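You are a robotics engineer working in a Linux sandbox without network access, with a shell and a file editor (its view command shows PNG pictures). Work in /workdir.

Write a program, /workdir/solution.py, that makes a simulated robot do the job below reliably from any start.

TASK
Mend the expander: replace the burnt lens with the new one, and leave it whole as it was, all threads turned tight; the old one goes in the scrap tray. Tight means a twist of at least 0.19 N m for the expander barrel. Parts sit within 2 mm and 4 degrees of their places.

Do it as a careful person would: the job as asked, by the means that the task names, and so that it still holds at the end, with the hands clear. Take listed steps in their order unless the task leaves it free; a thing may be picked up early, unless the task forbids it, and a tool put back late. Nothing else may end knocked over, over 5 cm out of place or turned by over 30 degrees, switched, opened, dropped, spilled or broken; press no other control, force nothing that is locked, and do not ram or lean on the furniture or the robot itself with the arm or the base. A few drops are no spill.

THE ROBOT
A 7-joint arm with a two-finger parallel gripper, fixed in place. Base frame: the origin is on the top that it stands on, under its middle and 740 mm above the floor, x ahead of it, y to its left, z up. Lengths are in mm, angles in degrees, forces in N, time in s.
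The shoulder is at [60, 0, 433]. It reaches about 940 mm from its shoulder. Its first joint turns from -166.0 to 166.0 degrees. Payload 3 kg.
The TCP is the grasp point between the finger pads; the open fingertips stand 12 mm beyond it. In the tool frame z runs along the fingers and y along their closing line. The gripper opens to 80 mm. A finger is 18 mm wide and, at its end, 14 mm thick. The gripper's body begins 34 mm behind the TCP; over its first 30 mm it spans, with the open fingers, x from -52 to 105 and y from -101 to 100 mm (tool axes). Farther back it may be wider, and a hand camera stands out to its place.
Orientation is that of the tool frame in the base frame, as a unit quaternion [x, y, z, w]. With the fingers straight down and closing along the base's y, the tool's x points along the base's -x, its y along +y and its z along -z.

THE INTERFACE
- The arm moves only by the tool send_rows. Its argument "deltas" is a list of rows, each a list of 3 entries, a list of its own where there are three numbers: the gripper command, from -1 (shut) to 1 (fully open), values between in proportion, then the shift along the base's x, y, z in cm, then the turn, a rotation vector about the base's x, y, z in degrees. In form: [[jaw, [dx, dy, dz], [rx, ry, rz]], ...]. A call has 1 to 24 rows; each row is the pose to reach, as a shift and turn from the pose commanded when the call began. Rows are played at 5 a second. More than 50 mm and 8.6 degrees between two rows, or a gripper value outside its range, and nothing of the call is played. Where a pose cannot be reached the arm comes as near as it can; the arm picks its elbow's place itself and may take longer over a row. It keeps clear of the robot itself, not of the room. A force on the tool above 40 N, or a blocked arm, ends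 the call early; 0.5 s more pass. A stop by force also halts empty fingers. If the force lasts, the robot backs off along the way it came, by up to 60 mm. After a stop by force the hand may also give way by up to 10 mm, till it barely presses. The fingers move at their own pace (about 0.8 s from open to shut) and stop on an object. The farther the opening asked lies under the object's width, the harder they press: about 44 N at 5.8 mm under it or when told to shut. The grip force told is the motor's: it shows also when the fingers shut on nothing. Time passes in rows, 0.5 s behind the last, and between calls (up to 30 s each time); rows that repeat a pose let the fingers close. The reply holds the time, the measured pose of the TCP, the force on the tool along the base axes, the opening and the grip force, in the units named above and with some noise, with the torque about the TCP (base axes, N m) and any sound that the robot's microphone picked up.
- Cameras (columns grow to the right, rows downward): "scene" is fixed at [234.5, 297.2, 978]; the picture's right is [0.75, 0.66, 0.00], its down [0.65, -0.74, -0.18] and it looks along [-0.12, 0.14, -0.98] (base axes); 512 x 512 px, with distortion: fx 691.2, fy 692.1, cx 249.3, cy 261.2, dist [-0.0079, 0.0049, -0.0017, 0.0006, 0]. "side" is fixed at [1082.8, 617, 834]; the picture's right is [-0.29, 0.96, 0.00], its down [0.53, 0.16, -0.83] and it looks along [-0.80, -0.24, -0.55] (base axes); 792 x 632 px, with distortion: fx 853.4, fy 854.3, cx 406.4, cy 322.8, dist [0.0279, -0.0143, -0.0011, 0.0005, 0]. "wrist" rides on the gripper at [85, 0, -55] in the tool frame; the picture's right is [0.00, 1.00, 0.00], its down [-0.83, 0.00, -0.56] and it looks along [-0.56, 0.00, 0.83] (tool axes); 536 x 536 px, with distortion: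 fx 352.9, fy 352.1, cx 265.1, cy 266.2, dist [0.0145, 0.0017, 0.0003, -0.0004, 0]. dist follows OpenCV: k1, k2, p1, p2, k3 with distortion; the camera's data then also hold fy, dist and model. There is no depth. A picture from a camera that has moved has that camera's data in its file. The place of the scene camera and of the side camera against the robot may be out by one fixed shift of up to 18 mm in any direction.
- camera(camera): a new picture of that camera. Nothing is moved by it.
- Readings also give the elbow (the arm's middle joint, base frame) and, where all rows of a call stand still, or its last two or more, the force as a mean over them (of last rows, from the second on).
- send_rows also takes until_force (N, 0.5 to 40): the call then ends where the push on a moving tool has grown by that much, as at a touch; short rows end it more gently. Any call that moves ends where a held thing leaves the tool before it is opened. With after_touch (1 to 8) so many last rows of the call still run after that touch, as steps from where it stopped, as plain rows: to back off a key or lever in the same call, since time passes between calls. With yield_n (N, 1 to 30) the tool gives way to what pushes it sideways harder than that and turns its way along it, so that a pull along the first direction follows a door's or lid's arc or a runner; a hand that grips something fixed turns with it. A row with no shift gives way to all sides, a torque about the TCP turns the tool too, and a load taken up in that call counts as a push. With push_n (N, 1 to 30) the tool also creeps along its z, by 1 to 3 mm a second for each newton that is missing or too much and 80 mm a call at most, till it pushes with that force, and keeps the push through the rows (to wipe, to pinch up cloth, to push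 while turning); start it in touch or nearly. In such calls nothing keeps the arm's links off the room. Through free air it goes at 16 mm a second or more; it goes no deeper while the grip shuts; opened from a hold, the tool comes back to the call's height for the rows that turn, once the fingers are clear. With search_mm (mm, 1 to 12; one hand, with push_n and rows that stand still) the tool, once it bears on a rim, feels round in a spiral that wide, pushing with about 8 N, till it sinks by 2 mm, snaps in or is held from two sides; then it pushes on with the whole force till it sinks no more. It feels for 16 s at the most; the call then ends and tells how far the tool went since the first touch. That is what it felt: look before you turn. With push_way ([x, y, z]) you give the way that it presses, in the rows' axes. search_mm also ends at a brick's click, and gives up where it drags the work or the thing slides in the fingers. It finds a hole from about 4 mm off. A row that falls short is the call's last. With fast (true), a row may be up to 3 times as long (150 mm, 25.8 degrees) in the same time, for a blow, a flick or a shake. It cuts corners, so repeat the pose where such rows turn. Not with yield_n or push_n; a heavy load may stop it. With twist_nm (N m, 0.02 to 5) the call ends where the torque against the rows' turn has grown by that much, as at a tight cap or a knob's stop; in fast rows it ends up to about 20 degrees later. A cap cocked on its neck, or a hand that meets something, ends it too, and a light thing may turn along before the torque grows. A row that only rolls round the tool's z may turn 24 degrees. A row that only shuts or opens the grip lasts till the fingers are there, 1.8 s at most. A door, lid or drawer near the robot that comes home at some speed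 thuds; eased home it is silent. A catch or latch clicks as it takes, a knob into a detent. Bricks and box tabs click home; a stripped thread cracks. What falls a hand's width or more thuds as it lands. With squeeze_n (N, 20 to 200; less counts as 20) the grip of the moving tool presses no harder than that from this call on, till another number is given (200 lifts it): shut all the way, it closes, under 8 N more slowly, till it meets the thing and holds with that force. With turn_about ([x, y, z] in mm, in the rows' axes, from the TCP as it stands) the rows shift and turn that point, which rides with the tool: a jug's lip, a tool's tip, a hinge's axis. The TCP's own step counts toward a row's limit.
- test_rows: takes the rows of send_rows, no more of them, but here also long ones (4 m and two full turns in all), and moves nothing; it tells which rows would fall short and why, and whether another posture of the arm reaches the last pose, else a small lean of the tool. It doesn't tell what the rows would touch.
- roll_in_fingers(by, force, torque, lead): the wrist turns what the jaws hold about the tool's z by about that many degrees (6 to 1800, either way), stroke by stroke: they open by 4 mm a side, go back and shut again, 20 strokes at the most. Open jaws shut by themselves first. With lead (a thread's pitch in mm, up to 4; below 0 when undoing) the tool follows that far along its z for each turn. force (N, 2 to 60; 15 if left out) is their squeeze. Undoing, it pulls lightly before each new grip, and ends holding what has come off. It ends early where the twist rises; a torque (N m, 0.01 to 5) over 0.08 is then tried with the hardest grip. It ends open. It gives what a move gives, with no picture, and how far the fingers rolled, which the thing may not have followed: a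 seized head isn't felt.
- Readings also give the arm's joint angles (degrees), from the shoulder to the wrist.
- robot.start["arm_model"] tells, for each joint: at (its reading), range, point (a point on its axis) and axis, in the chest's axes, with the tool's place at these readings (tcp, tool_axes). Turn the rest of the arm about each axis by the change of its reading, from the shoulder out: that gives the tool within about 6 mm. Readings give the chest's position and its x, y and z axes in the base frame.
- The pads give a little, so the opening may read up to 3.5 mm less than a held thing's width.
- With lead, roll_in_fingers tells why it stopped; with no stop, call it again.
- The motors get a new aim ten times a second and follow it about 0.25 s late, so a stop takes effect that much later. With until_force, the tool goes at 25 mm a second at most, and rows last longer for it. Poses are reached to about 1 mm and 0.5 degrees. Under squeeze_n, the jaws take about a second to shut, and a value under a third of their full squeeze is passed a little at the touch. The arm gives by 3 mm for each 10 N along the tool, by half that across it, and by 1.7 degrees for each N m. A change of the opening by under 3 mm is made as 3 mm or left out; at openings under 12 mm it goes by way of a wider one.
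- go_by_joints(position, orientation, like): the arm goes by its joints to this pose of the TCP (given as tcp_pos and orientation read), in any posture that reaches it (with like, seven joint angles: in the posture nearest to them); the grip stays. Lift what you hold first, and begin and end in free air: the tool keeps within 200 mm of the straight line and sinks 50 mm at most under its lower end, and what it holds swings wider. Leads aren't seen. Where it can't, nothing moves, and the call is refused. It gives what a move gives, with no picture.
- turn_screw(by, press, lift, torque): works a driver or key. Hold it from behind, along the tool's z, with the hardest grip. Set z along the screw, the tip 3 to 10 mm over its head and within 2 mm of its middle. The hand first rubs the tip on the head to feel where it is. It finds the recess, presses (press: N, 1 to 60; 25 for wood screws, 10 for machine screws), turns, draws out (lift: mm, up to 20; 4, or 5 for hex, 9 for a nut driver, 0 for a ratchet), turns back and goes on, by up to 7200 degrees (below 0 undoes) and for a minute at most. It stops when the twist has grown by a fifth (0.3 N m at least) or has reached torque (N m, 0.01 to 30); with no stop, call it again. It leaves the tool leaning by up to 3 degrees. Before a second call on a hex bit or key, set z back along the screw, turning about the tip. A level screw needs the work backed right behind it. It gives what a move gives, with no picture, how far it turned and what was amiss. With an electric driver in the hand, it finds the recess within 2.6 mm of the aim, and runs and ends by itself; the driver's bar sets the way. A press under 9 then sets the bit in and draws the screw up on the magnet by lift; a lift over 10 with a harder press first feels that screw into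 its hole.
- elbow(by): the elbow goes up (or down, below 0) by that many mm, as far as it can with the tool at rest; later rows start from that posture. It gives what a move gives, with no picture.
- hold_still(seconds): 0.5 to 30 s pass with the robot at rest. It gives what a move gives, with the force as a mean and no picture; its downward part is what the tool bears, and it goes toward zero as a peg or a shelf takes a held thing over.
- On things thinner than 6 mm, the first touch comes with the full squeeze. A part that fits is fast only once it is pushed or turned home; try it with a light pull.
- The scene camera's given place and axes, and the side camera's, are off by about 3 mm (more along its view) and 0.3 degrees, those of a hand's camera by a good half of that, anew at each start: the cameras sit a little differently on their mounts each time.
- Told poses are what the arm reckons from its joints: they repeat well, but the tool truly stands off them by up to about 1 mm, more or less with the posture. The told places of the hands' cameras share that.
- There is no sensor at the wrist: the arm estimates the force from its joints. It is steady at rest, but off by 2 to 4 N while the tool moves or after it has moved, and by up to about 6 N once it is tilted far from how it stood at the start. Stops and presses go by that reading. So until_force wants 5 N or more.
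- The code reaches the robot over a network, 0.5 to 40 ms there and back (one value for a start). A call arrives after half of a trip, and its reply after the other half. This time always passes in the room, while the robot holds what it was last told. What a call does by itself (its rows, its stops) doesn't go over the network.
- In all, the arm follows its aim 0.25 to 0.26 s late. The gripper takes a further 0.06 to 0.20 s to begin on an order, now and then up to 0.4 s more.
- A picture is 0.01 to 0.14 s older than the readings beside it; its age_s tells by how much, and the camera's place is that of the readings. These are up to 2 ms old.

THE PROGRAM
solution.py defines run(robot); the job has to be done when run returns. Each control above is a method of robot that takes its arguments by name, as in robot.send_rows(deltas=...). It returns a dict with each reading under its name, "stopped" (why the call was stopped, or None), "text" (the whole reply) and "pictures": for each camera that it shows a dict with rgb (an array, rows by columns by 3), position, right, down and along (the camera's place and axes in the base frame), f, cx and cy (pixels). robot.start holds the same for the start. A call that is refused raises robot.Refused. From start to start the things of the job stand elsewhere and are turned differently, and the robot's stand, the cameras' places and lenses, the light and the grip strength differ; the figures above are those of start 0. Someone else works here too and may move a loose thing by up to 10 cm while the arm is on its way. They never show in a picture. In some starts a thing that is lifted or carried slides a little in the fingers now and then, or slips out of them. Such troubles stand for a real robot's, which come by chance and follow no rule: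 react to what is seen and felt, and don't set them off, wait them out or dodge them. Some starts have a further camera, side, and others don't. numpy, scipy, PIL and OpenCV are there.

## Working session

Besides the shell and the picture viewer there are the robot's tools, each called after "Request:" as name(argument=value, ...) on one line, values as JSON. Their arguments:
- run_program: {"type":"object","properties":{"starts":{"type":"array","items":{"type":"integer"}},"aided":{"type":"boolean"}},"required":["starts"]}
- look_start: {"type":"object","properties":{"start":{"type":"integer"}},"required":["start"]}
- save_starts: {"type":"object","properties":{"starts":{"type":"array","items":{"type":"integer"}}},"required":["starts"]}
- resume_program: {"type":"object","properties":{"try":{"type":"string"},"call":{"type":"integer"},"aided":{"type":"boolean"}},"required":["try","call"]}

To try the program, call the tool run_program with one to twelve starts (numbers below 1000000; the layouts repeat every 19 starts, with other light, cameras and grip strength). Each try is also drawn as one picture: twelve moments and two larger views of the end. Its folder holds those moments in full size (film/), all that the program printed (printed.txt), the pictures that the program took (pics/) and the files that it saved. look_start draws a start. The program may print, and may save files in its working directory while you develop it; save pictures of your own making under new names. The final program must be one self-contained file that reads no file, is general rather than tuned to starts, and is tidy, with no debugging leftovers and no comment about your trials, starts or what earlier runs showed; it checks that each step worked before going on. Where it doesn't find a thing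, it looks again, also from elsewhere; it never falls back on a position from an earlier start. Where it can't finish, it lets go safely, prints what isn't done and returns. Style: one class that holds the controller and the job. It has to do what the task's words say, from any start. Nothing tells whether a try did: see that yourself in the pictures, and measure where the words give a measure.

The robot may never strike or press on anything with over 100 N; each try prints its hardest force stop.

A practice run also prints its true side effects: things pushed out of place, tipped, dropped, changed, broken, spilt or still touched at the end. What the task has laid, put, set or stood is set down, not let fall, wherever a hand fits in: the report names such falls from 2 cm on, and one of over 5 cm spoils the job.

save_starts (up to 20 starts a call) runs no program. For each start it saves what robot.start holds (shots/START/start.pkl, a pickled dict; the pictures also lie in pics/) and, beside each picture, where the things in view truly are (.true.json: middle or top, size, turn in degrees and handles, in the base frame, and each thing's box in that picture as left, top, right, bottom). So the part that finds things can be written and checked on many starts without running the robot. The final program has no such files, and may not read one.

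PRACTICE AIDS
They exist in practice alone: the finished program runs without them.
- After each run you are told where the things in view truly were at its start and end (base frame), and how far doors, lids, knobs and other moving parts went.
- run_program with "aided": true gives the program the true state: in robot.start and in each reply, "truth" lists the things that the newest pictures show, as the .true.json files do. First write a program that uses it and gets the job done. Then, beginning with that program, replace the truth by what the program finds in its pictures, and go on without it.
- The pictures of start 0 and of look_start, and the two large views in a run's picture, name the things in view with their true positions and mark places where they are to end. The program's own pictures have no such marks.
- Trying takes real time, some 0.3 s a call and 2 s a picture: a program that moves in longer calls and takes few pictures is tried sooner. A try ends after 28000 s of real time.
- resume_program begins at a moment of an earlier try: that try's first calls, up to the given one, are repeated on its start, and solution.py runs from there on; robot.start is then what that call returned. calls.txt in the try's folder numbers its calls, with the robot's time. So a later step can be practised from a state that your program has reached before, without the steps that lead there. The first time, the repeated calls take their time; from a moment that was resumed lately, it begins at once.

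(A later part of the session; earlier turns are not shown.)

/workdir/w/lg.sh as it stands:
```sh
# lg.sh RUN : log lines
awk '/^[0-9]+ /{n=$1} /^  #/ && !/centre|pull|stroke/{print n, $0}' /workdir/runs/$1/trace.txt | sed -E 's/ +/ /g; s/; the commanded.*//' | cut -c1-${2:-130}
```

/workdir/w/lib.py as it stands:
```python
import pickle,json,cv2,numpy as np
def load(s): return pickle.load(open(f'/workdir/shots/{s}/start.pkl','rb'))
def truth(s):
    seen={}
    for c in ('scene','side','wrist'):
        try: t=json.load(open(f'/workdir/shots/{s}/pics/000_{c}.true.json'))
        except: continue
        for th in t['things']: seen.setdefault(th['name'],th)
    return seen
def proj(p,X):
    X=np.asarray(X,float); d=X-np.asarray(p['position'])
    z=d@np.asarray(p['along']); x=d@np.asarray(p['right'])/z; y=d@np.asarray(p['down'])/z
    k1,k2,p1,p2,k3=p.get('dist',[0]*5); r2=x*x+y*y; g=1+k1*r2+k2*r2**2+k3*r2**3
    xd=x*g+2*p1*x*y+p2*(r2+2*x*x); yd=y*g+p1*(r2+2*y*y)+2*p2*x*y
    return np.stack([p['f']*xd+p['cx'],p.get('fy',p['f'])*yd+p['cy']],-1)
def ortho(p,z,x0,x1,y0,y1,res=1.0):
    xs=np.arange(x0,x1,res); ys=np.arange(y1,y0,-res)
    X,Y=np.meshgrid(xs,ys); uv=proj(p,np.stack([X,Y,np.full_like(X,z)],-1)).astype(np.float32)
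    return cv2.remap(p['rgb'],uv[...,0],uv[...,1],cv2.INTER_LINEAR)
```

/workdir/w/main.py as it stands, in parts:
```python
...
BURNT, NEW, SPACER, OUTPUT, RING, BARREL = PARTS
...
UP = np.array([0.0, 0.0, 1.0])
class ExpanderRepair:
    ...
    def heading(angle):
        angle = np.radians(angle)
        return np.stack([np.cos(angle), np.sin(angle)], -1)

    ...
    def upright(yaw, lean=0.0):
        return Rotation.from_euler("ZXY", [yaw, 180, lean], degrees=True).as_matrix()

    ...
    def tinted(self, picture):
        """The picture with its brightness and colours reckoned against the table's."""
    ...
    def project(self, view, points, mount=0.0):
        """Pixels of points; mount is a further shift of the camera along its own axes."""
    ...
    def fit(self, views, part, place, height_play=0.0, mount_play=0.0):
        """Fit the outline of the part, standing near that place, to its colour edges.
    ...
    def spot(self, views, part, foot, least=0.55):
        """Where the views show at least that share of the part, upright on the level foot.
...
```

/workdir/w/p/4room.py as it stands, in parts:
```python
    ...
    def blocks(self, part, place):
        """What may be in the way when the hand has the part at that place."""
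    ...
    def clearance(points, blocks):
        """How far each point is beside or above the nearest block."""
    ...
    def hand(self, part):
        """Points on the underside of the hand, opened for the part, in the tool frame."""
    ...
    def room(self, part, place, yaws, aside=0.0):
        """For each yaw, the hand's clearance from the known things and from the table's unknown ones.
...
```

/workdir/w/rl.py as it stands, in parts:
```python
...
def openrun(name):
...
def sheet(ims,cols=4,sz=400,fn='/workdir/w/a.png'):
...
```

```bash
cd /workdir; sh w/lg.sh 072_start192 150 | tail -22; cat w/tr.sh; grep -n "REFUSED\|test_rows" runs/072_start192/trace.txt | tail -12 | cut -c1-330
```

```text
157 # inspect burnt lens [280.11 46.63 37. ] [-0.25 -0.16 0. ] 1.0
168 # hold burnt lens -1.0 [ -0.31 -0. -18.4 ]
170 # lowered burnt lens [494.92 91.77 4. ] 0.2
181 # inspect barrel [380.87 -59.17 0. ] [-0.92 0.11 0. ] 0.74
188 # hold barrel -0.5 [ 0.21 0. -57.9 ]
190 # lowered barrel [380. -40.12 0. ] 0.2
194 # MISHAP the hand has no room for the new lens
204 # stock [] {'new lens': array([260.9 , -24.83, 0. ]), 'pressure ring': array([ 289.52, -128.81, 0. ]), 'output lens': array([391.39, 91.14, 0. ]),
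210 # inspect barrel [380.34 -40.27 0. ] [-0.41 -0.05 0. ] 0.86
217 # hold barrel -1.25 [ 0.2 0. -57.5]
219 # lowered barrel [380. -40.12 0. ] 0.3
223 # MISHAP the hand has no room for the new lens
233 # stock [] {'new lens': array([260.31, -24.8 , 0. ]), 'pressure ring': array([ 288.78, -128.67, 0. ]), 'output lens': array([391.17, 91.07, 0. ]),
239 # inspect barrel [380.8 -40.45 0. ] [-0.35 0.21 0. ] 0.86
246 # hold barrel -2.25 [ 0.26 0. -57.3 ]
248 # lowered barrel [380. -40.12 0. ] 0.4
252 # MISHAP the hand has no room for the new lens
262 # stock [] {'new lens': array([260.73, -24.93, 0. ]), 'pressure ring': array([ 289.31, -128.89, 0. ]), 'output lens': array([391.16, 91. , 0. ]), 
268 # inspect barrel [379.78 -39.68 0. ] [-0.34 -0.04 0. ] 0.86
275 # hold barrel -0.75 [ 0.09 0. -57.3 ]
277 # lowered barrel [380. -40.12 0. ] 0.4
281 # Traceback (most recent call last):
# tr.sh RUN lo hi [width] : compact trace between call numbers
awk -v lo=$2 -v hi=$3 '/^[0-9]+ /{n=$1} n>=lo && n<=hi' /workdir/runs/$1/trace.txt | sed -E "s/send \{/{/; s/'rows': //; s/'until_force'/uf/; s/out of reach, approached as far as the arm can//; s/; the commanded pose.*//; s/the force on the tool changed by as much as was asked/FORCE/; s/ T\[[^]]*\]//; s/, \[-?0\.[0-9], -?0\.[0-9], -?0\.[0-9]\]\)/)/; s/, /,/g" | cut -c1-${4:-170}
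140:130 test_rows {'rows': (5, 0.35, [0.2, -0.3, -67.4], [0.0, 0.0, 0.0])} every row is in reach
154:143 test_rows {'rows': (9, -1.0, [0.6, -0.2, -125.2], [0.0, 0.0, 0.0])} every row is in reach
167:154 test_rows {'rows': (6, 0.35, [0.4, -0.2, -87.3], [0.0, 0.0, 0.0])} every row is in reach
181:167 test_rows {'rows': (9, -1.0, [0.4, 0.5, -120.7], [0.0, 0.0, 0.0])} every row is in reach
194:178 test_rows {'rows': (6, 0.68, [-0.2, 0.3, -85.2], [0.0, 0.0, 0.0])} every row is in reach
204:187 test_rows {'rows': (9, -1.0, [-0.5, 0.2, -125.6], [0.0, 0.0, 0.0])} every row is in reach
228:207 test_rows {'rows': (6, 0.68, [-0.5, -0.3, -85.6], [0.0, 0.0, 0.0])} every row is in reach
238:216 test_rows {'rows': (9, -1.0, [0.1, 0.6, -124.8], [0.0, 0.0, 0.0])} every row is in reach
262:236 test_rows {'rows': (6, 0.68, [-0.2, 0.3, -85.8], [0.0, 0.0, 0.0])} every row is in reach
272:245 test_rows {'rows': (9, -1.0, [0.0, 0.0, -124.4], [0.0, 0.0, 0.0])} every row is in reach
296:265 test_rows {'rows': (6, 0.68, [-0.2, -0.6, -85.5], [0.0, 0.0, 0.0])} every row is in reach
306:274 test_rows {'rows': (9, -1.0, [0.2, 0.3, -124.6], [0.0, 0.0, 0.0])} every row is in reach
```

View /workdir/runs/072_start192/film.png

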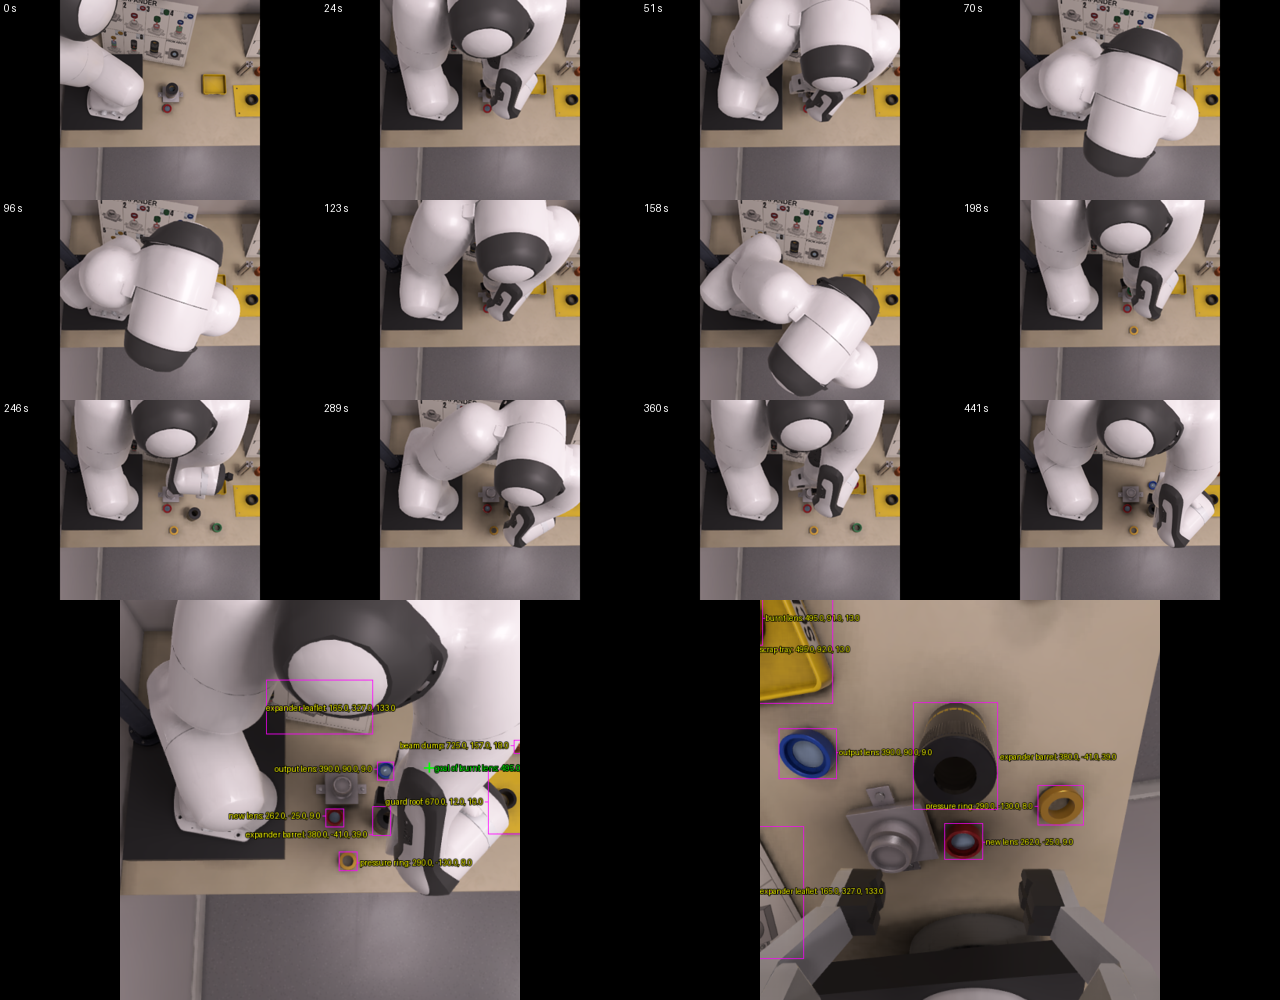

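```bash
cd /workdir; ls runs/072_start192 | head -20; cat w/park.py | head -40; cat w/rl.py | head -40
```

```text
calls.txt
film
film.png
log.pkl
pics
printed.txt
solution.py
state194.pkl
state223.pkl
state252.pkl
trace.txt
from rl import *
M=pickle.load(open('maps19.pkl','rb')); ims=[]
for lay in sorted(M):
  for j,m in enumerate(M[lay]):
    r=R(); r.start=load(lay); e=ExpanderRepair(r); e.log=lambda *a:None
    e.axis,e.places,e.tray=m['axis'],dict(m['places']),m['tray']; e.table_map=m['table_map'].astype(np.float32); e.air_map=m['air_map'].astype(np.float32)
    im=np.dstack([np.where(e.table_map>0,0.8,np.where(e.air_map>0,0.4,0.1))]*3); im=np.ascontiguousarray((im*255).astype(np.uint8))
    px=lambda p:tuple(((np.asarray(p)[:2]-e.cells[0,0])/CELL).astype(int).tolist())
    line=[]; cl=e.polar(e.axis)[0]<CLOSE_REACH
    for part,col in ((BARREL,(0,0,0)),(RING,(255,160,0)),(OUTPUT,(0,0,255)),(SPACER,(0,160,0))):
        e.stacked.remove(part); s=e.parking(part); e.places[part]=s; cv2.circle(im,px(s),int(PARTS[part]['radius']/2),col,-1)
        line.append('%3d%s/t%d'%(e.apart(s,e.axis),'*' if (e.polar(s)[0]<CLOSE_REACH)!=cl else ' ',e.read(e.table_map,s)))
    rooms=[tuple(int(v) for v in e.stance(p,e.places[p])[1:]) for p in (NEW,SPACER,OUTPUT,RING,BARREL)]+[tuple(int(v) for v in e.stance(BURNT,e.grounded(e.tray))[1:])]
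    if j==0 or '-a' in sys.argv: print(lay,'C' if cl else 'F',' '.join(line),'least',min(k for k,u in rooms),min(u for k,u in rooms))
    if j: continue
    cv2.circle(im,px(e.axis),14,(255,255,255),-1); cv2.circle(im,px(e.places[NEW]),10,(255,0,0),-1); cv2.circle(im,px(e.shoulder),int(CLOSE_REACH/2),(255,0,255),1)
    cv2.drawContours(im,[cv2.boxPoints((px(e.tray),(52,52),e.tray[2])).astype(int)],0,(255,255,0),2)
    c=px(e.shoulder+380*e.heading(e.polar(e.axis)[1])); im=np.pad(im,((200,200),(200,200),(0,0)))[c[1]+20:c[1]+380,c[0]+20:c[0]+380]
    ims.append((lay,im[::-1]))
sheet(ims,5,260)
"""replay helpers: pictures of a run with their camera data"""
import pickle,glob,cv2,numpy as np,sys,os
sys.path.insert(0,'/workdir/w')
from lib import load
exec(open('/workdir/w/main.py').read())
np.set_printoptions(precision=2,suppress=True,linewidth=200)
class R: pass
def openrun(name):
    L=pickle.load(open(f'/workdir/runs/{name}/log.pkl','rb')); fs=sorted(glob.glob(f'/workdir/runs/{name}/pics/*_wrist.png'),key=lambda f:int(os.path.basename(f).split('_')[0]))
    fs=[f for f in fs if not os.path.basename(f).startswith('000')]
    assert len(fs)==len(L['pics']),(len(fs),len(L['pics']))
    P={}; T={}
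    for f,(n,rep,pics,last) in zip(fs,L['pics']):
        for t in rep.get('truth',[]) or []: T[t['name']]=t
        P[n]=dict(pics['wrist'],rgb=cv2.imread(f)[...,::-1].copy(),last=last,truth=dict(T),shown={t['name'] for t in rep.get('truth',[]) or []})
    r=R(); r.start=load(int(name.split('start')[1])%19); e=ExpanderRepair(r); e.log=lambda *a:None
    ks=sorted(P)[:3]; e.table_colour=np.median([P[k]['rgb'][40:330,140:400] for k in ks],(0,1,2)).astype(np.float32)
    for l in open(f'/workdir/runs/{name}/trace.txt'):
        if 'calibrated' in l: e.mount=np.array(l.split('[')[-1].split(']')[0].split(),float)[-3:]
    return e,P
def sheet(ims,cols=4,sz=400,fn='/workdir/w/a.png'):
    out=[]
    for lab,im in ims:
        if im.dtype!=np.uint8: im=(np.clip(im,0,1)*255).astype(np.uint8)
        if im.ndim==2: im=np.dstack([im]*3)
        im=cv2.resize(np.ascontiguousarray(im[...,::-1]),(sz,sz),interpolation=cv2.INTER_AREA); cv2.putText(im,str(lab),(5,18),0,0.55,(0,255,0),2); out.append(im)
    while len(out)%cols: out.append(np.zeros_like(out[0]))
    cv2.imwrite(fn,np.vstack([np.hstack(out[i:i+cols]) for i in range(0,len(out),cols)]))
```

```bash
cd /workdir/w; cat > t.py <<'E'
from rl import *
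e,P=openrun('072_start192'); e.__dict__.update(pickle.load(open('../runs/072_start192/state194.pkl','rb')))
print(e.axis,e.places,e.cramped,e.yaws, e.aside(NEW), e.shoulder)
pl=e.places[NEW]; yaws=np.arange(-180,180,6.)
bl=e.blocks(NEW,pl)
for aside in (0,):
  k,u=e.room(NEW,pl,yaws,aside)
  tcp=pl+UP*18.7; pts=np.array([tcp+(e.hand(NEW)+[aside,0,0])@e.upright(y).T for y in yaws])
  C=np.array([e.clearance(pts,[b]).min(1) for b in bl]).T
  for y,a,c in zip(yaws,k,C): print(int(y),round(a),np.round(c).astype(int))
for b in bl: print(np.round(b))
E
python3 t.py
```

```text
[280.11  46.63] {'new lens': array([260.61, -25.26,   0.  ]), 'pressure ring': array([ 289.75, -130.84,    0.  ]), 'output lens': array([390.45,  91.19,   0.  ]), 'spacer': array([ 490.42, -119.73,    0.  ]), 'burnt lens': array([491.95,  93.22,   4.  ]), 'barrel': array([380.25, -40.18,   0.  ])} [] {'barrel': np.float64(-10.619655276155134), 'pressure ring': np.float64(2.991989523825909), 'output lens': np.float64(-6.008010476174091), 'spacer': np.float64(-9.008010476174091), 'burnt lens': np.float64(-45.00801047617409)} 0 [60.   -0.12]
-180 -100 [  6   1  33  82 172 183  40  -7  -7 134]
-174 -100 [  4   1  33  92 170 183  38  -7  -4 134]
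-168 -100 [  4   3  33  99 160 184  37  -7   0 136]
-162 -100 [  5   7  34  98 151 185  38  -7   6 137]
-156 -7 [  7  14  33  98 143 187  39  -7  11 137]
-150 -7 [ 10  22  33  99 135 187  41  -7  11 135]
-144 -7 [ 14  30  35 100 130 185  33  -7  11 134]
-138 -7 [ 19  21  38 101 125 184  23  -7  11 134]
-132 -4 [ 17  14  38 100 123 183  14  -4  11 134]
-126 -1 [ 12   8  38  99 123 183   3  -1  11 129]
-120 -6 [  9   4  38  98 124 173  -6   2  11 119]
-114 -12 [  7   2  38  98 127 164 -12   4  11 109]
-108 -9 [  6   3  38  99 126 156  -9   7  11 101]
-102 -6 [  6   6  38  92 123 148  -6   7  11  94]
-96 -8 [  7   6  38  82 123 142  -8   4  11  88]
-90 -5 [ 10   5  38  72 124 138  -5   1  11  85]
-84 -11 [  7   3  38  63 127 135 -11  -2  11  85]
-78 -10 [  6   3  38  56 132 134 -10  -4  11  87]
-72 -7 [  6   5  38  51 139 135  -3  -7  11  88]
-66 -7 [  7  10  38  49 146 138   7  -7  11  89]
-60 -7 [  9  17  38  49 140 138  18  -7  11  86]
-54 -7 [ 12  25  38  52 132 135  27  -7  11  85]
-48 -7 [ 17  34  38  52 127 134  32  -7   5  86]
-42 -7 [ 22  44  38  52 123 135  22  -7   0  90]
-36 -7 [ 29  52  38  49 121 138  11  -7  -4  96]
-30 -7 [ 36  52  38  49 121 142   0  -7  -7 104]
-24 -9 [ 44  52  38  51 123 148  -9  -7  -8 112]
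-18 -14 [ 53  53  38  57 122 155 -14  -7  -7 106]
-12 -10 [ 56  55  38  64 121 152 -10  -7  -7  98]
-6 -12 [ 57  55  35  72 121 145 -12  -7  -8  91]
0 -12 [ 59  54  33  79 124 139 -12  -7  -7  86]
6 -13 [ 57  52  33  69 129 135 -13  -7  -4  83]
12 -7 [ 56  52  33  60 135 133  -6  -7   0  83]
18 -7 [ 53  52  34  53 143 132   4  -7   6  84]
24 -7 [ 44  50  33  49 143 134  15  -7  11  84]
30 -7 [ 36  40  33  47 135 134  26  -7  11  82]
36 -7 [ 29  30  35  48 130 132  33  -7  11  84]
42 -7 [ 22  21  38  48 125 132  23  -7  11  87]
48 -4 [ 17  14  38  47 123 135  14  -4  11  93]
54 -1 [ 12   8  38  47 123 139   3  -1  11 100]
60 -6 [  9   4  38  49 124 145  -6   2  11 109]
66 -12 [  7   2  38  54 127 152 -12   4  11 109]
72 -9 [  6   3  38  61 126 156  -9   7  11 101]
78 -6 [  6   6  38  69 123 148  -6   7  11  94]
84 -8 [  7   6  38  79 123 142  -8   4  11  88]
90 -5 [ 10   5  38  72 124 138  -5   1  11  85]
96 -11 [  7   3  38  63 127 135 -11  -2  11  85]
102 -10 [  6   3  38  56 132 134 -10  -4  11  87]
108 -7 [  6   5  38  51 139 135  -3  -7  11  88]
114 -7 [  7  10  38  49 146 138   7  -7  11  89]
120 -7 [  9  17  38  49 155 138  18  -7  11  86]
126 -7 [ 12  25  38  52 165 135  27  -7  11  85]
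132 -100 [ 17  27  38  52 172 134  36  -7   5  86]
138 -100 [ 19  18  38  52 172 135  40  -7   0  90]
144 -100 [ 14  11  38  49 172 138  38  -7  -4  96]
150 -100 [ 10   5  38  49 174 142  37  -7  -7 104]
156 -100 [  7   2  38  51 175 148  38  -7  -8 112]
162 -100 [  5   0  38  57 175 155  39  -7  -7 121]
168 -100 [  4   2  38  64 173 164  41  -7  -7 130]
174 -100 [  4   2  35  72 172 173  41  -7  -8 134]
[-20  40   0 170 170   0 100]
[ 60   0   0   0   0  95 500]
[ 290. -131.    0.    0.    0.   21.   15.]
[390.  91.   0.   0.   0.  21.  18.]
[ 490. -120.    0.    0.    0.   21.   29.]
[492.  93.   0.   0.   0.  21.  22.]
[380. -40.   0.   0.   0.  28.  77.]
[280.  47.   0.   0.   0.  62.  14.]
[280.  47.   0.   0.   0.  27.  42.]
[494.  92.  88.  54.  54.   0.  25.]
```

```bash
cd /workdir; sh w/lg.sh 072_start199 150 | tail -32 | cut -c1-150; sh w/tr.sh 072_start199 440 475 150 | tail -40
```

```text
408 # hold output lens -0.25 [ 0.42 0. -19.03]
410 # lowered output lens [ 93.7 301.72 74. ] -0.93
413 # seated output lens [ 1.03 -0.59] 0.96
422 # rocking place (array([340.1 , 300.11, 0. ]), np.float64(-58.02506598911802)) 21.36
424 # MISHAP the pressure ring could not be gripped to turn it over
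427 # identified pressure ring [212.43 281.21 0. ]
438 # seated output lens [0.77 0.73] 0.85
438 # stock ['new lens', 'spacer', 'output lens'] {'barrel': array([221.5, 207.4, 0. ]), 'burnt lens': array([175.53, 457.89, 4. ]), 'pressure ring': 
444 # inspect barrel [219.84 209.14 0. ] [ 0.24 -0.01 0. ] 0.88
455 # hold barrel -1.0 [ 0.46 0. -57.3 ]
457 # lowered barrel [310.1 360.11 0. ] -0.1
471 # examined pressure ring [214.05 280.1 -0.83] 0.99
477 # felt 0.0
484 # MISHAP the pressure ring could not be taken where it was
494 # seated output lens [0.83 0.57] 0.86
494 # identified pressure ring [215.04 280.66 0. ]
494 # stock ['new lens', 'spacer', 'output lens'] {'burnt lens': array([178.48, 456.76, 4. ]), 'barrel': array([312.87, 359.65, 0. ]), 'pressure ring'
503 # examined pressure ring [213.96 280.05 -1.09] 1.0
509 # felt 0.0
516 # MISHAP the pressure ring could not be taken where it was
517 # identified pressure ring [212.24 280.53 0. ]
526 # seated output lens [0.85 0.6 ] 0.89
526 # stock ['new lens', 'spacer', 'output lens'] {'burnt lens': array([178.48, 456.76, 4. ]), 'barrel': array([311.89, 360.09, 0. ]), 'pressure ring'
535 # examined pressure ring [214.59 280.06 -0.21] 1.0
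541 # felt 0.0
548 # MISHAP the pressure ring could not be taken where it was
558 # seated output lens [0.61 0.96] 0.89
558 # identified pressure ring [214.8 281.15 0. ]
558 # stock ['new lens', 'spacer', 'output lens'] {'burnt lens': array([178.48, 456.76, 4. ]), 'barrel': array([312.37, 361.9 , 0. ]), 'pressure ring'
567 # examined pressure ring [213.79 280.01 -1.44] 0.99
573 # felt 0.0
580 # Traceback (most recent call last):
440 go_b {} R998 t712.9 p[221.6,207.7,139.7] yaw 49.7 tilt 0.2 F[-0.7,0.1,0.4] w67.2 0.0 q[64,19,-21,150,-146,-13,-39]  
441 test_rows {(6,0.68,[-0.1,-0.3,-85.2])} every row is in reach
442 camera []
443 {uf: 10,(2,0.68,[-1.8,1.4,-32.7])} R1004 t715.6 p[219.4,209.1,106.9] yaw 49.8 tilt 0.1 F[-1.0,1.2,0.6] w67.2 0.0 q[52,24,-10,149,-143,-7,-43]  
444 camera []
  # inspect barrel [219.84 209.14   0.  ] [ 0.24 -0.01  0.  ] 0.88
445 {uf: 8,(9,0.68,[0.7,0.0,-44.4])} R1009 t718.8 p[220.2,209.2,63.1] yaw 49.8 tilt 0.4 F[-0.1,1.3,1.4] w67.2 0.0 q[43,33,-2,145,-143,-1,-44]  
446 {uf: 8,(3,0.68,[-0.1,-0.1,-5.6])} R1010 t719.9 p[220.2,208.8,57.5] yaw 49.8 tilt 0.1 F[2.6,1.6,0.6] w67.2 0.0 q[41,34,0,145,-144,0,-44]  
447 {'squeeze_n': 40,(2,-1.0,[0.0,0.0,0.0])} R1011 t721.2 p[220.0,208.6,57.3] yaw 49.4 tilt 0.1 F[1.9,1.5,0.6] w53.4 34.5 q[41,34,0,145,-144,0,-43]  
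448 {(7,-1.0,[0.0,0.0,122.0])} R1013 t723.2 p[220.1,207.9,179.3] yaw 49.3 tilt 0.0 F[-0.9,-1.9,-1.7] w53.4 34.6 q[83,14,-38,150,-152,-19,-30]  
449 go_b {} R1015 t724.6 p[264.1,273.0,175.6] yaw 37.7 tilt 11.2 F[-0.6,-0.3,-2.5] w53.4 34.9 q[70,14,-31,149,-123,-12,-51]  
450 go_b {} R1017 t726.1 p[300.8,330.3,182.2] yaw 32.6 tilt 17.1 F[0.3,1.5,-2.8] w53.4 35.3 q[62,13,-21,150,-88,-3,-80]  
451 go_b {} R1019 t727.5 p[320.3,363.7,187.3] yaw 29.4 tilt 17.2 F[0.8,-0.4,-1.4] w53.4 34.7 q[58,13,-11,149,-63,3,-99]  
452 go_b {} R1021 t729.0 p[321.1,372.2,186.2] yaw 26.2 tilt 11.4 F[3.0,1.4,-1.3] w53.4 34.8 q[57,12,-5,149,-33,11,-121]  
453 go_b {} R1023 t730.4 p[309.3,359.8,179.1] yaw 22.7 tilt 0.2 F[2.2,1.3,-0.3] w53.4 35.4 q[53,12,1,148,0,18,-147]  
454 test_rows {(9,-1.0,[0.4,0.1,-124.6])} every row is in reach
455 camera [('expander barrel',[310.0,360.0,161.0],0),('knurled nut',[569.0,586.0,15.0],0),('knurled nut',[599.0,616.0,15.0],0)]
  # hold barrel -1.0 [  0.46   0.   -57.3 ]
456 {uf: 8,(23,-1.0,[0.4,0.1,-110.8])} R1034 t736.2 p[309.7,360.0,68.7] yaw 22.7 tilt 0.5 F[0.0,1.5,-1.0] w53.4 34.8 q[54,33,0,143,-3,3,-144]  
457 {uf: 6,(13,-1.0,[-0.0,-0.1,-14.9])} R1037 t739.2 p[310.3,360.4,57.2] yaw 22.7 tilt 0.3 F[0.5,-0.1,1.6] w53.4 35.0 q[53,35,0,141,-4,3,-144] stopped
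  # lowered barrel [310.1  360.11   0.  ] -0.1
458 {(2,np.float64(0.64),[0.0,0.0,0.0])} R1038 t740.3 p[310.3,360.4,57.1] yaw 22.7 tilt 0.3 F[0.6,0.2,1.4] w65.3 0.2 q[53,35,0,141,-4,3,-144]  
459 {(5,np.float64(0.64),[0.0,0.0,82.9])} R1039 t741.9 p[309.7,359.9,139.7] yaw 22.7 tilt 0.3 F[1.1,1.4,1.6] w65.3 0.0 q[51,19,3,147,-4,13,-144]  
460 camera [('expander barrel',[311.0,360.0,39.0],0),('knurled nut',[569.0,586.0,15.0],0),('knurled nut',[599.0,616.0,15.0],0)]
461 go_b {} R1042 t744.6 p[314.6,389.7,148.5] yaw 16.2 tilt 13.1 F[1.5,-0.4,0.8] w65.3 0.0 q[54,21,-4,144,-54,2,-91]  
462 go_b {} R1043 t746.5 p[276.4,357.3,141.9] yaw 11.9 tilt 13.9 F[1.7,0.6,-0.1] w65.3 0.0 q[59,23,-13,142,-99,-8,-43]  
463 go_b {} R1045 t748.4 p[213.3,280.0,140.0] yaw 16.7 tilt 0.1 F[-0.4,-1.2,0.8] w65.3 0.0 q[79,25,-25,139,-146,-19,6]  
464 {(1,np.float64(0.64),[0.3,0.2,12.0])} R1046 t749.2 p[214.0,280.4,152.0] yaw 16.1 tilt 0.1 F[-0.8,-0.9,0.8] w65.3 0.2 q[82,24,-28,139,-147,-21,9]  
465 camera []
466 {(5,np.float64(0.64),[-0.4,-0.2,-45.0],[-0.1,0.0,-34.1])} R1050 t751.5 p[213.5,280.2,106.4] yaw -18.1 tilt 0.3 F[0.5,-0.8,0.6] w65.3 0.0 q[77,30,-
467 camera []
468 {(5,np.float64(0.64),[0.1,0.0,0.6],[0.1,0.2,34.5])} R1053 t753.9 p[214.3,280.4,107.6] yaw 16.7 tilt 0.3 F[0.2,0.3,0.2] w65.3 0.1 q[72,30,-19,138,-
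469 camera []
470 {(5,np.float64(0.64),[-0.7,-0.2,-0.6],[0.2,-0.2,34.3])} R1058 t756.3 p[213.3,280.0,107.4] yaw 50.9 tilt 0.3 F[-0.2,1.2,0.0] w65.3 0.1 q[71,30,-18,
471 camera []
  # examined pressure ring [214.05 280.1   -0.83] 0.99
472 {(2,0.35,[0.0,0.0,0.0])} R1062 t758.4 p[213.2,279.9,107.3] yaw 50.8 tilt 0.3 F[-0.2,1.1,0.0] w54.4 0.2 q[71,30,-18,137,-145,-15,-28]  
473 {(2,0.35,[0.0,0.0,32.7])} R1063 t759.3 p[212.6,279.3,139.8] yaw 50.8 tilt 0.1 F[0.5,-0.6,-0.7] w54.4 0.1 q[78,25,-24,139,-147,-19,-25]  
474 go_b {} R1065 t763.5 p[213.7,279.7,139.9] yaw -159.3 tilt 0.1 F[0.2,1.2,-0.4] w54.4 0.1 q[74,25,-19,138,-154,-19,-168]  
475 test_rows {(9,0.35,[0.3,0.4,-125.0])} every row is in reach
```

```bash
cd /workdir; sh w/tr.sh 072_start199 476 486 210; sh w/tr.sh 072_start199 417 425 210; grep -n "lowered\|MISHAP\|identified" runs/072_start199/trace.txt | head -20 | cut -c1-120
```

```text
476 {uf: 8,(23,0.35,[0.3,0.4,-111.2])} R1068 t768.7 p[214.3,280.5,28.6] yaw -159.4 tilt 0.1 F[0.5,0.2,2.3] w54.4 0.1 q[58,42,-5,132,-144,-6,-182]  
477 {'squeeze_n': 40,(2,-1.0,[0.0,0.0,0.0])} R1069 t770.0 p[214.1,280.5,28.5] yaw -159.4 tilt 0.1 F[0.4,-0.2,2.2] w0.0 27.1 q[58,42,-5,132,-144,-6,-182]  
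  # felt 0.0
478 {(2,0.35,[0.0,0.0,0.0])} R1070 t771.5 p[214.1,280.5,28.5] yaw -159.3 tilt 0.1 F[0.4,-0.2,2.2] w53.4 0.0 q[58,42,-5,132,-144,-6,-182]  
479 {(5,0.35,[-0.1,-0.4,110.7])} R1071 t773.1 p[214.3,280.2,139.8] yaw -159.5 tilt 0.2 F[0.8,1.1,1.0] w53.4 0.0 q[77,25,-23,139,-149,-19,-174]  
480 camera []
481 {(2,0.35,[0.0,0.0,0.0])} R1074 t774.8 p[214.3,280.3,139.3] yaw -159.4 tilt 0.2 F[0.5,1.0,1.5] w53.4 0.1 q[77,25,-23,139,-149,-19,-174]  
482 go_b {} R1075 t775.6 p[211.7,280.6,140.0] yaw -159.4 tilt 0.2 F[0.2,0.2,2.2] w53.4 0.1 q[77,25,-23,139,-149,-19,-173]  
483 test_rows {(9,0.35,[0.3,0.0,-125.1])} every row is in reach
484 camera []
  # MISHAP the pressure ring could not be taken where it was
485 camera []
486 go_b {} R1083 t781.1 p[93.2,302.1,141.5] yaw 90.9 tilt 0.2 F[0.4,0.3,0.7] w53.4 0.0 q[100,23,-24,142,-148,-17,-43]  
417 go_b {} R955 t674.5 p[192.7,389.8,148.2] yaw -135.4 tilt 10.0 F[1.2,-0.4,0.2] w52.8 0.1 q[70,17,-7,153,-48,-1,67]  
418 go_b {} R957 t676.4 p[211.0,341.2,140.0] yaw 149.7 tilt 0.1 F[0.4,0.7,0.9] w52.8 0.2 q[65,14,0,159,0,6,96]  
419 test_rows {(9,0.35,[-0.1,-0.1,-124.3])} every row is in reach
420 camera []
421 go_b {} R960 t677.9 p[209.3,340.1,140.0] yaw 149.6 tilt 0.1 F[0.7,1.4,0.8] w52.8 0.0 q[65,14,0,159,0,6,97]  
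422 test_rows {(9,0.35,[0.2,0.5,-124.3])} every row is in reach
  # rocking place (array([340.1 ,300.11,  0.  ]),np.float64(-58.02506598911802)) 21.36
423 {uf: 15,(24,0.35,[0.2,0.5,-125.0])} R967 t685.1 p[210.2,341.1,15.3] yaw 149.6 tilt 0.2 F[1.9,0.5,1.9] w52.8 0.1 q[65,41,0,148,0,-10,96]  
424 {'squeeze_n': 40,(2,-1.0,[0.0,0.0,0.0])} R968 t686.6 p[209.9,341.0,15.1] yaw 149.6 tilt 0.2 F[3.2,0.0,0.6] w0.0 27.3 q[66,41,0,148,0,-10,96]  
  # MISHAP the pressure ring could not be gripped to turn it over
425 {(2,np.float64(0.25),[0.0,0.0,0.0])} R969 t688.1 p[209.9,341.0,15.1] yaw 149.6 tilt 0.2 F[3.1,-0.1,0.6] w50.2 0.0 q[66,41,0,148,0,-10,96]  
86:  # lowered barrel [220.1  210.11   0.  ] -0.1
111:  # lowered pressure ring [210.1  340.11   0.  ] -0.1
138:  # lowered output lens [330.1  310.11   0.  ] -0.1
165:  # lowered spacer [310.1  370.11   0.  ] 0.0
192:  # lowered burnt lens [178.5  455.31   4.  ] -0.2
217:  # lowered new lens [ 93.7  301.72  37.  ] 0.0
246:  # lowered spacer [ 93.7  301.72  50.  ] 0.2
288:  # MISHAP HARNESS output lens 180
290:  # identified output lens [349.17 283.28   0.  ]
352:  # identified output lens [347.39 286.55   0.  ]
354:  # MISHAP the output lens stood upside down
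403:  # MISHAP the output lens has slipped out of the fingers
407:  # identified output lens [359.88 273.46   0.  ]
464:  # lowered output lens [ 93.7  301.72  74.  ] -0.93
481:  # MISHAP the pressure ring could not be gripped to turn it over
485:  # identified pressure ring [212.43 281.21   0.  ]
520:  # lowered barrel [310.1  360.11   0.  ] -0.1
550:  # MISHAP the pressure ring could not be taken where it was
562:  # identified pressure ring [215.04 280.66   0.  ]
588:  # MISHAP the pressure ring could not be taken where it was
```

```bash
cd /workdir/w; cat > t.py <<'E'
from rl import *
e,P=openrun('072_start199'); e.__dict__.update(pickle.load(open('../runs/072_start199/state484.pkl','rb')))
ims=[]
for n in (420,480,484,467):
    v=e.tinted(P[n]); ims+=[(n,P[n]['rgb']),(n,v['gold'])]
    print(n,e.spot([v],RING,0),e.spot([v],RING,-0.83,0.2), e.fit([v],RING,np.array([214,280,0.]))[:2])
sheet(ims,4,330)
E
python3 t.py
```

```text
420 [(np.float64(0.7525933384895325), array([209.54, 340.59,   0.  ]))] [(np.float64(0.7534459829330444), array([209.79, 340.35,  -0.83])), (np.float64(0.2777777910232544), array([229.87, 447.73,  -0.83])), (np.float64(0.25), array([219.25, 206.1 ,  -0.83])), (np.float64(0.24334219098091125), array([160.89, 412.28,  -0.83]))] (array([214., 280.,   0.]), np.float32(0.0))
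480 [(np.float64(0.5582851767539978), array([211.73, 280.51,   0.  ]))] [(np.float64(0.551777720451355), array([211.97, 280.63,  -0.83])), (np.float64(0.4027777910232544), array([230.89, 450.41,  -0.83])), (np.float64(0.3888888955116272), array([338.48, 515.2 ,  -0.83])), (np.float64(0.2361111044883728), array([156.35, 411.03,  -0.83])), (np.float64(0.2083333283662796), array([386.97, 611.25,  -0.83]))] (array([211.73, 280.52,   0.  ]), np.float32(0.5499734))
484 [] [(np.float64(0.5208942890167236), array([212.51, 280.6 ,  -0.83])), (np.float64(0.3888888955116272), array([232.05, 451.46,  -0.83])), (np.float64(0.3611111044883728), array([336.72, 517.21,  -0.83])), (np.float64(0.2777777910232544), array([157.9 , 412.13,  -0.83])), (np.float64(0.21143287420272827), array([376.25, 599.76,  -0.83]))] (array([212.26, 280.48,   0.  ]), np.float32(0.51760453))
467 [(np.float64(1.0), array([214.16, 279.61,   0.  ]))] [(np.float64(1.0), array([213.72, 279.78,  -0.83])), (np.float64(0.2777777910232544), array([124.09, 487.53,  -0.83]))] (array([214.16, 279.62,   0.  ]), np.float32(1.0))
```

View /workdir/w/a.png

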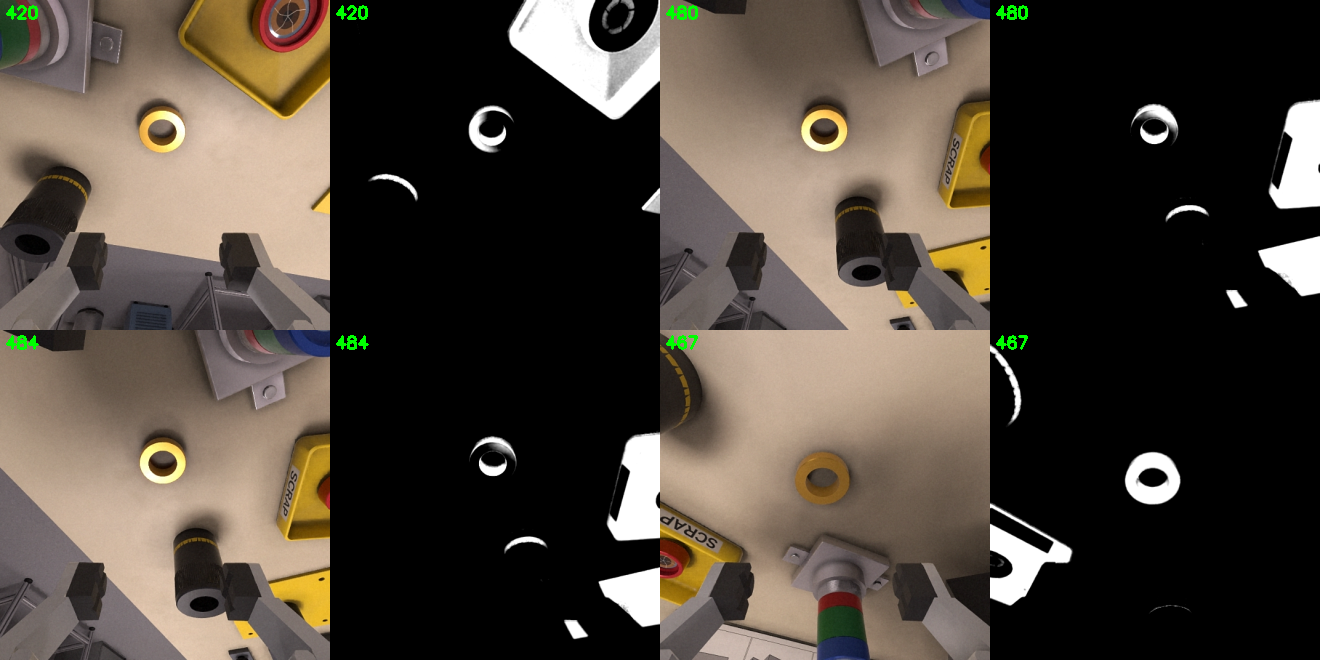

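```bash
cd /workdir/w; cat > t.py <<'E'
from rl import *
e,P=openrun('072_start199'); e.__dict__.update(pickle.load(open('../runs/072_start199/state484.pkl','rb')))
print(e.table_colour)
v=e.tinted(P[484])
ring=np.array([214,280,15.])+np.c_[17*e.heading(np.arange(0,360,30)),np.zeros(12)]
px=e.project(v,ring).round().astype(int)
for x,y in px: print(v['rgb'][y,x],round(v['light'][y,x],2),round(abs(v['chroma'][y,x]),2),round(np.degrees(np.angle(v['chroma'][y,x]))),round(v['gold'][y,x],2))
print(np.percentile(v['light'],[50,70,90,99]))
E
python3 t.py; ls ../runs | sed 's/_start.*//' | sort -u | tail -30 | tr '\n' ' '; ls ../runs/*/log.pkl | wc -l
```

```text
[163. 142. 121.]
[255 255 224] 1.66 0.15 -169 0.0
[253 255 194] 1.58 0.12 132 0.0
[255 255 174] 1.53 0.19 100 0.0
[254 253 154] 1.47 0.28 87 0.0
[255 255 149] 1.46 0.32 83 0.0
[255 236 116] 1.33 0.45 67 0.17
[254 222 103] 1.27 0.51 61 0.44
[255 241 121] 1.36 0.42 71 0.02
[255 255 146] 1.45 0.33 82 0.0
[255 254 175] 1.53 0.18 101 0.0
[252 253 200] 1.6 0.12 152 0.0
[255 255 247] 1.72 0.22 -149 0.0
[0.8  1.   1.23 1.34]
043 044 045 046 047 048 049 050 051 052 053 054 055 056 057 058 059 060 061 062 063 064 065 066 067 068 069 070 071 072 339
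```

```bash
cd /workdir; cat > w/t.py <<'E'
import glob,re,numpy as np,collections
D=collections.defaultdict(list)
for f in sorted(glob.glob('/workdir/runs/0[5-7]*/trace.txt')):
    n=0
    for l in open(f):
        if l[0].isdigit(): n=int(l.split()[0])
        m=re.match(r'  # (inspect|seated) ([a-z ]+?) \[.*\] ([\d.]+)$',l)
        if m: D[m[1],m[2]].append((float(m[3]),f.split('/')[-2],n))
for k,v in sorted(D.items()):
    v.sort(); print(k,len(v),np.percentile([a for a,_,_ in v],[1,5,25,50]).round(2),[(a,r.replace('start',''),n) for a,r,n in v[:4]])
E
python3 w/t.py
```

```text
('inspect', 'barrel') 93 [0.65 0.73 0.83 0.9 ] [(0.61, '062_158', 281), (0.65, '072_196', 461), (0.68, '065_177', 282), (0.69, '070_7', 422)]
('inspect', 'burnt lens') 81 [0.94 1.   1.   1.  ] [(0.94, '070_12', 143), (0.94, '071_183', 144), (1.0, '054_142', 116), (1.0, '060_146', 116)]
('inspect', 'new lens') 82 [0.   0.92 0.99 1.  ] [(0.0, '061_129', 268), (0.0, '070_18', 182), (0.85, '070_17', 343), (0.85, '070_5', 334)]
('inspect', 'output lens') 143 [0.62 0.79 0.85 0.93] [(0.0, '071_181', 234), (0.57, '070_8', 472), (0.68, '072_188', 116), (0.78, '062_161', 241)]
('inspect', 'pressure ring') 144 [0.   0.65 1.   1.  ] [(0.0, '061_128', 251), (0.0, '061_155', 267), (0.0, '065_180', 318), (0.58, '070_7', 401)]
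('inspect', 'spacer') 180 [0.56 0.77 0.86 0.97] [(0.0, '062_160', 215), (0.54, '060_152', 113), (0.57, '065_174', 213), (0.6, '062_163', 211)]
('seated', 'burnt lens') 7 [0.89 0.9  0.92 0.93] [(0.89, '065_174', 162), (0.92, '061_111', 196), (0.92, '069_2', 46), (0.93, '068_2', 36)]
('seated', 'new lens') 122 [0.35 0.64 0.92 1.  ] [(0.35, '065_174', 330), (0.35, '065_174', 382), (0.36, '065_174', 304), (0.36, '065_174', 356)]
('seated', 'output lens') 87 [0.81 0.86 0.89 0.92] [(0.76, '065_180', 283), (0.82, '065_180', 310), (0.85, '072_199', 438), (0.86, '062_163', 252)]
('seated', 'pressure ring') 90 [0.81 0.92 1.   1.  ] [(0.81, '062_168', 277), (0.81, '071_187', 307), (0.82, '072_198', 495), (0.88, '062_167', 324)]
('seated', 'spacer') 92 [0.74 0.86 0.9  0.96] [(0.73, '065_176', 258), (0.74, '065_174', 267), (0.82, '070_12', 395), (0.83, '070_12', 344)]
```

```bash
cd /workdir; sh w/lg.sh 072_start198 150 | cut -c1-140 | grep -v "hold\|inspect" | tail -50
```

```text
352 # rested [ 0. -0.41 1.2 ]
359 # rested [0.03 0.42 2.4 ]
363 # identified output lens [326.49 294.96 0. ]
364 # MISHAP the output lens stood upside down
377 # seated spacer [-0.74 -0.15] 0.9
377 # stock ['new lens', 'spacer'] {'pressure ring': array([200.84, 541.7 , 0. ]), 'burnt lens': array([239.85, 417.77, 4. ]), 'barrel': arr
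388 # examined output lens [324.5 295.68 -0.75] 0.75
394 # felt 0.0
416 # lowered output lens [ 93.9 302.47 74. ] -0.75
419 # seated output lens [ 0.93 -0.21] 0.9
428 # rocking place (array([340.1 , 290.31, 0. ]), np.float64(166.00508600525419)) 11.03
434 # rested [ 0.2 0.59 -0.4 ]
439 # identified pressure ring [340.2 290. 0. ]
440 # MISHAP the pressure ring could not be gripped to turn it over
453 # seated output lens [-0.48 0.37] 0.88
453 # stock ['new lens', 'spacer', 'output lens'] {'burnt lens': array([240.42, 417.57, 4. ]), 'barrel': array([218.42, 179.75, 0. ]), 'pres
464 # examined pressure ring [341.16 290.16 -1.38] 0.88
470 # felt 0.0
492 # lowered pressure ring [ 93.9 302.47 87. ] -1.38
495 # seated pressure ring [-1.38 1.51] 0.82
510 # lowered barrel [ 93.9 302.47 97. ] -3.85
512 # lowered barrel [ 93.9 302.47 34. ] 40.15
513 # pressed 40.15
514 # searched 40.15
514 # MISHAP the barrel did not go in
521 # lowered barrel [210.1 250.31 0. ] -3.35
533 # seated pressure ring [-0.64 0.69] 1.0
533 # stock ['new lens', 'spacer', 'output lens', 'pressure ring'] {'burnt lens': array([240.91, 415.41, 4. ]), 'barrel': array([210.96, 249
547 # lowered barrel [ 93.9 302.47 97. ] -2.9
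549 # lowered barrel [ 93.9 302.47 34. ] 40.4
550 # pressed 40.4
551 # searched 40.2
551 # MISHAP the barrel did not go in
558 # lowered barrel [210.1 250.31 0. ] -3.5
570 # seated pressure ring [0.76 0.75] 1.0
570 # stock ['new lens', 'spacer', 'output lens', 'pressure ring'] {'burnt lens': array([240.91, 415.41, 4. ]), 'barrel': array([211.42, 249
584 # lowered barrel [ 93.9 302.47 97. ] -3.65
586 # lowered barrel [ 93.9 302.47 34. ] 37.35
587 # pressed 37.25
588 # searched 37.15
588 # MISHAP the barrel did not go in
595 # lowered barrel [210.1 250.31 0. ] -3.65
607 # seated pressure ring [-1.12 0.39] 1.0
607 # stock ['new lens', 'spacer', 'output lens', 'pressure ring'] {'burnt lens': array([240.91, 415.41, 4. ]), 'barrel': array([211.17, 249
621 # lowered barrel [ 93.9 302.47 97. ] -3.2
623 # lowered barrel [ 93.9 302.47 34. ] 40.3
624 # pressed 40.3
625 # searched 40.1
625 # Traceback (most recent call last):
631 # lowered barrel [210.1 250.31 0. ] -4.5
```

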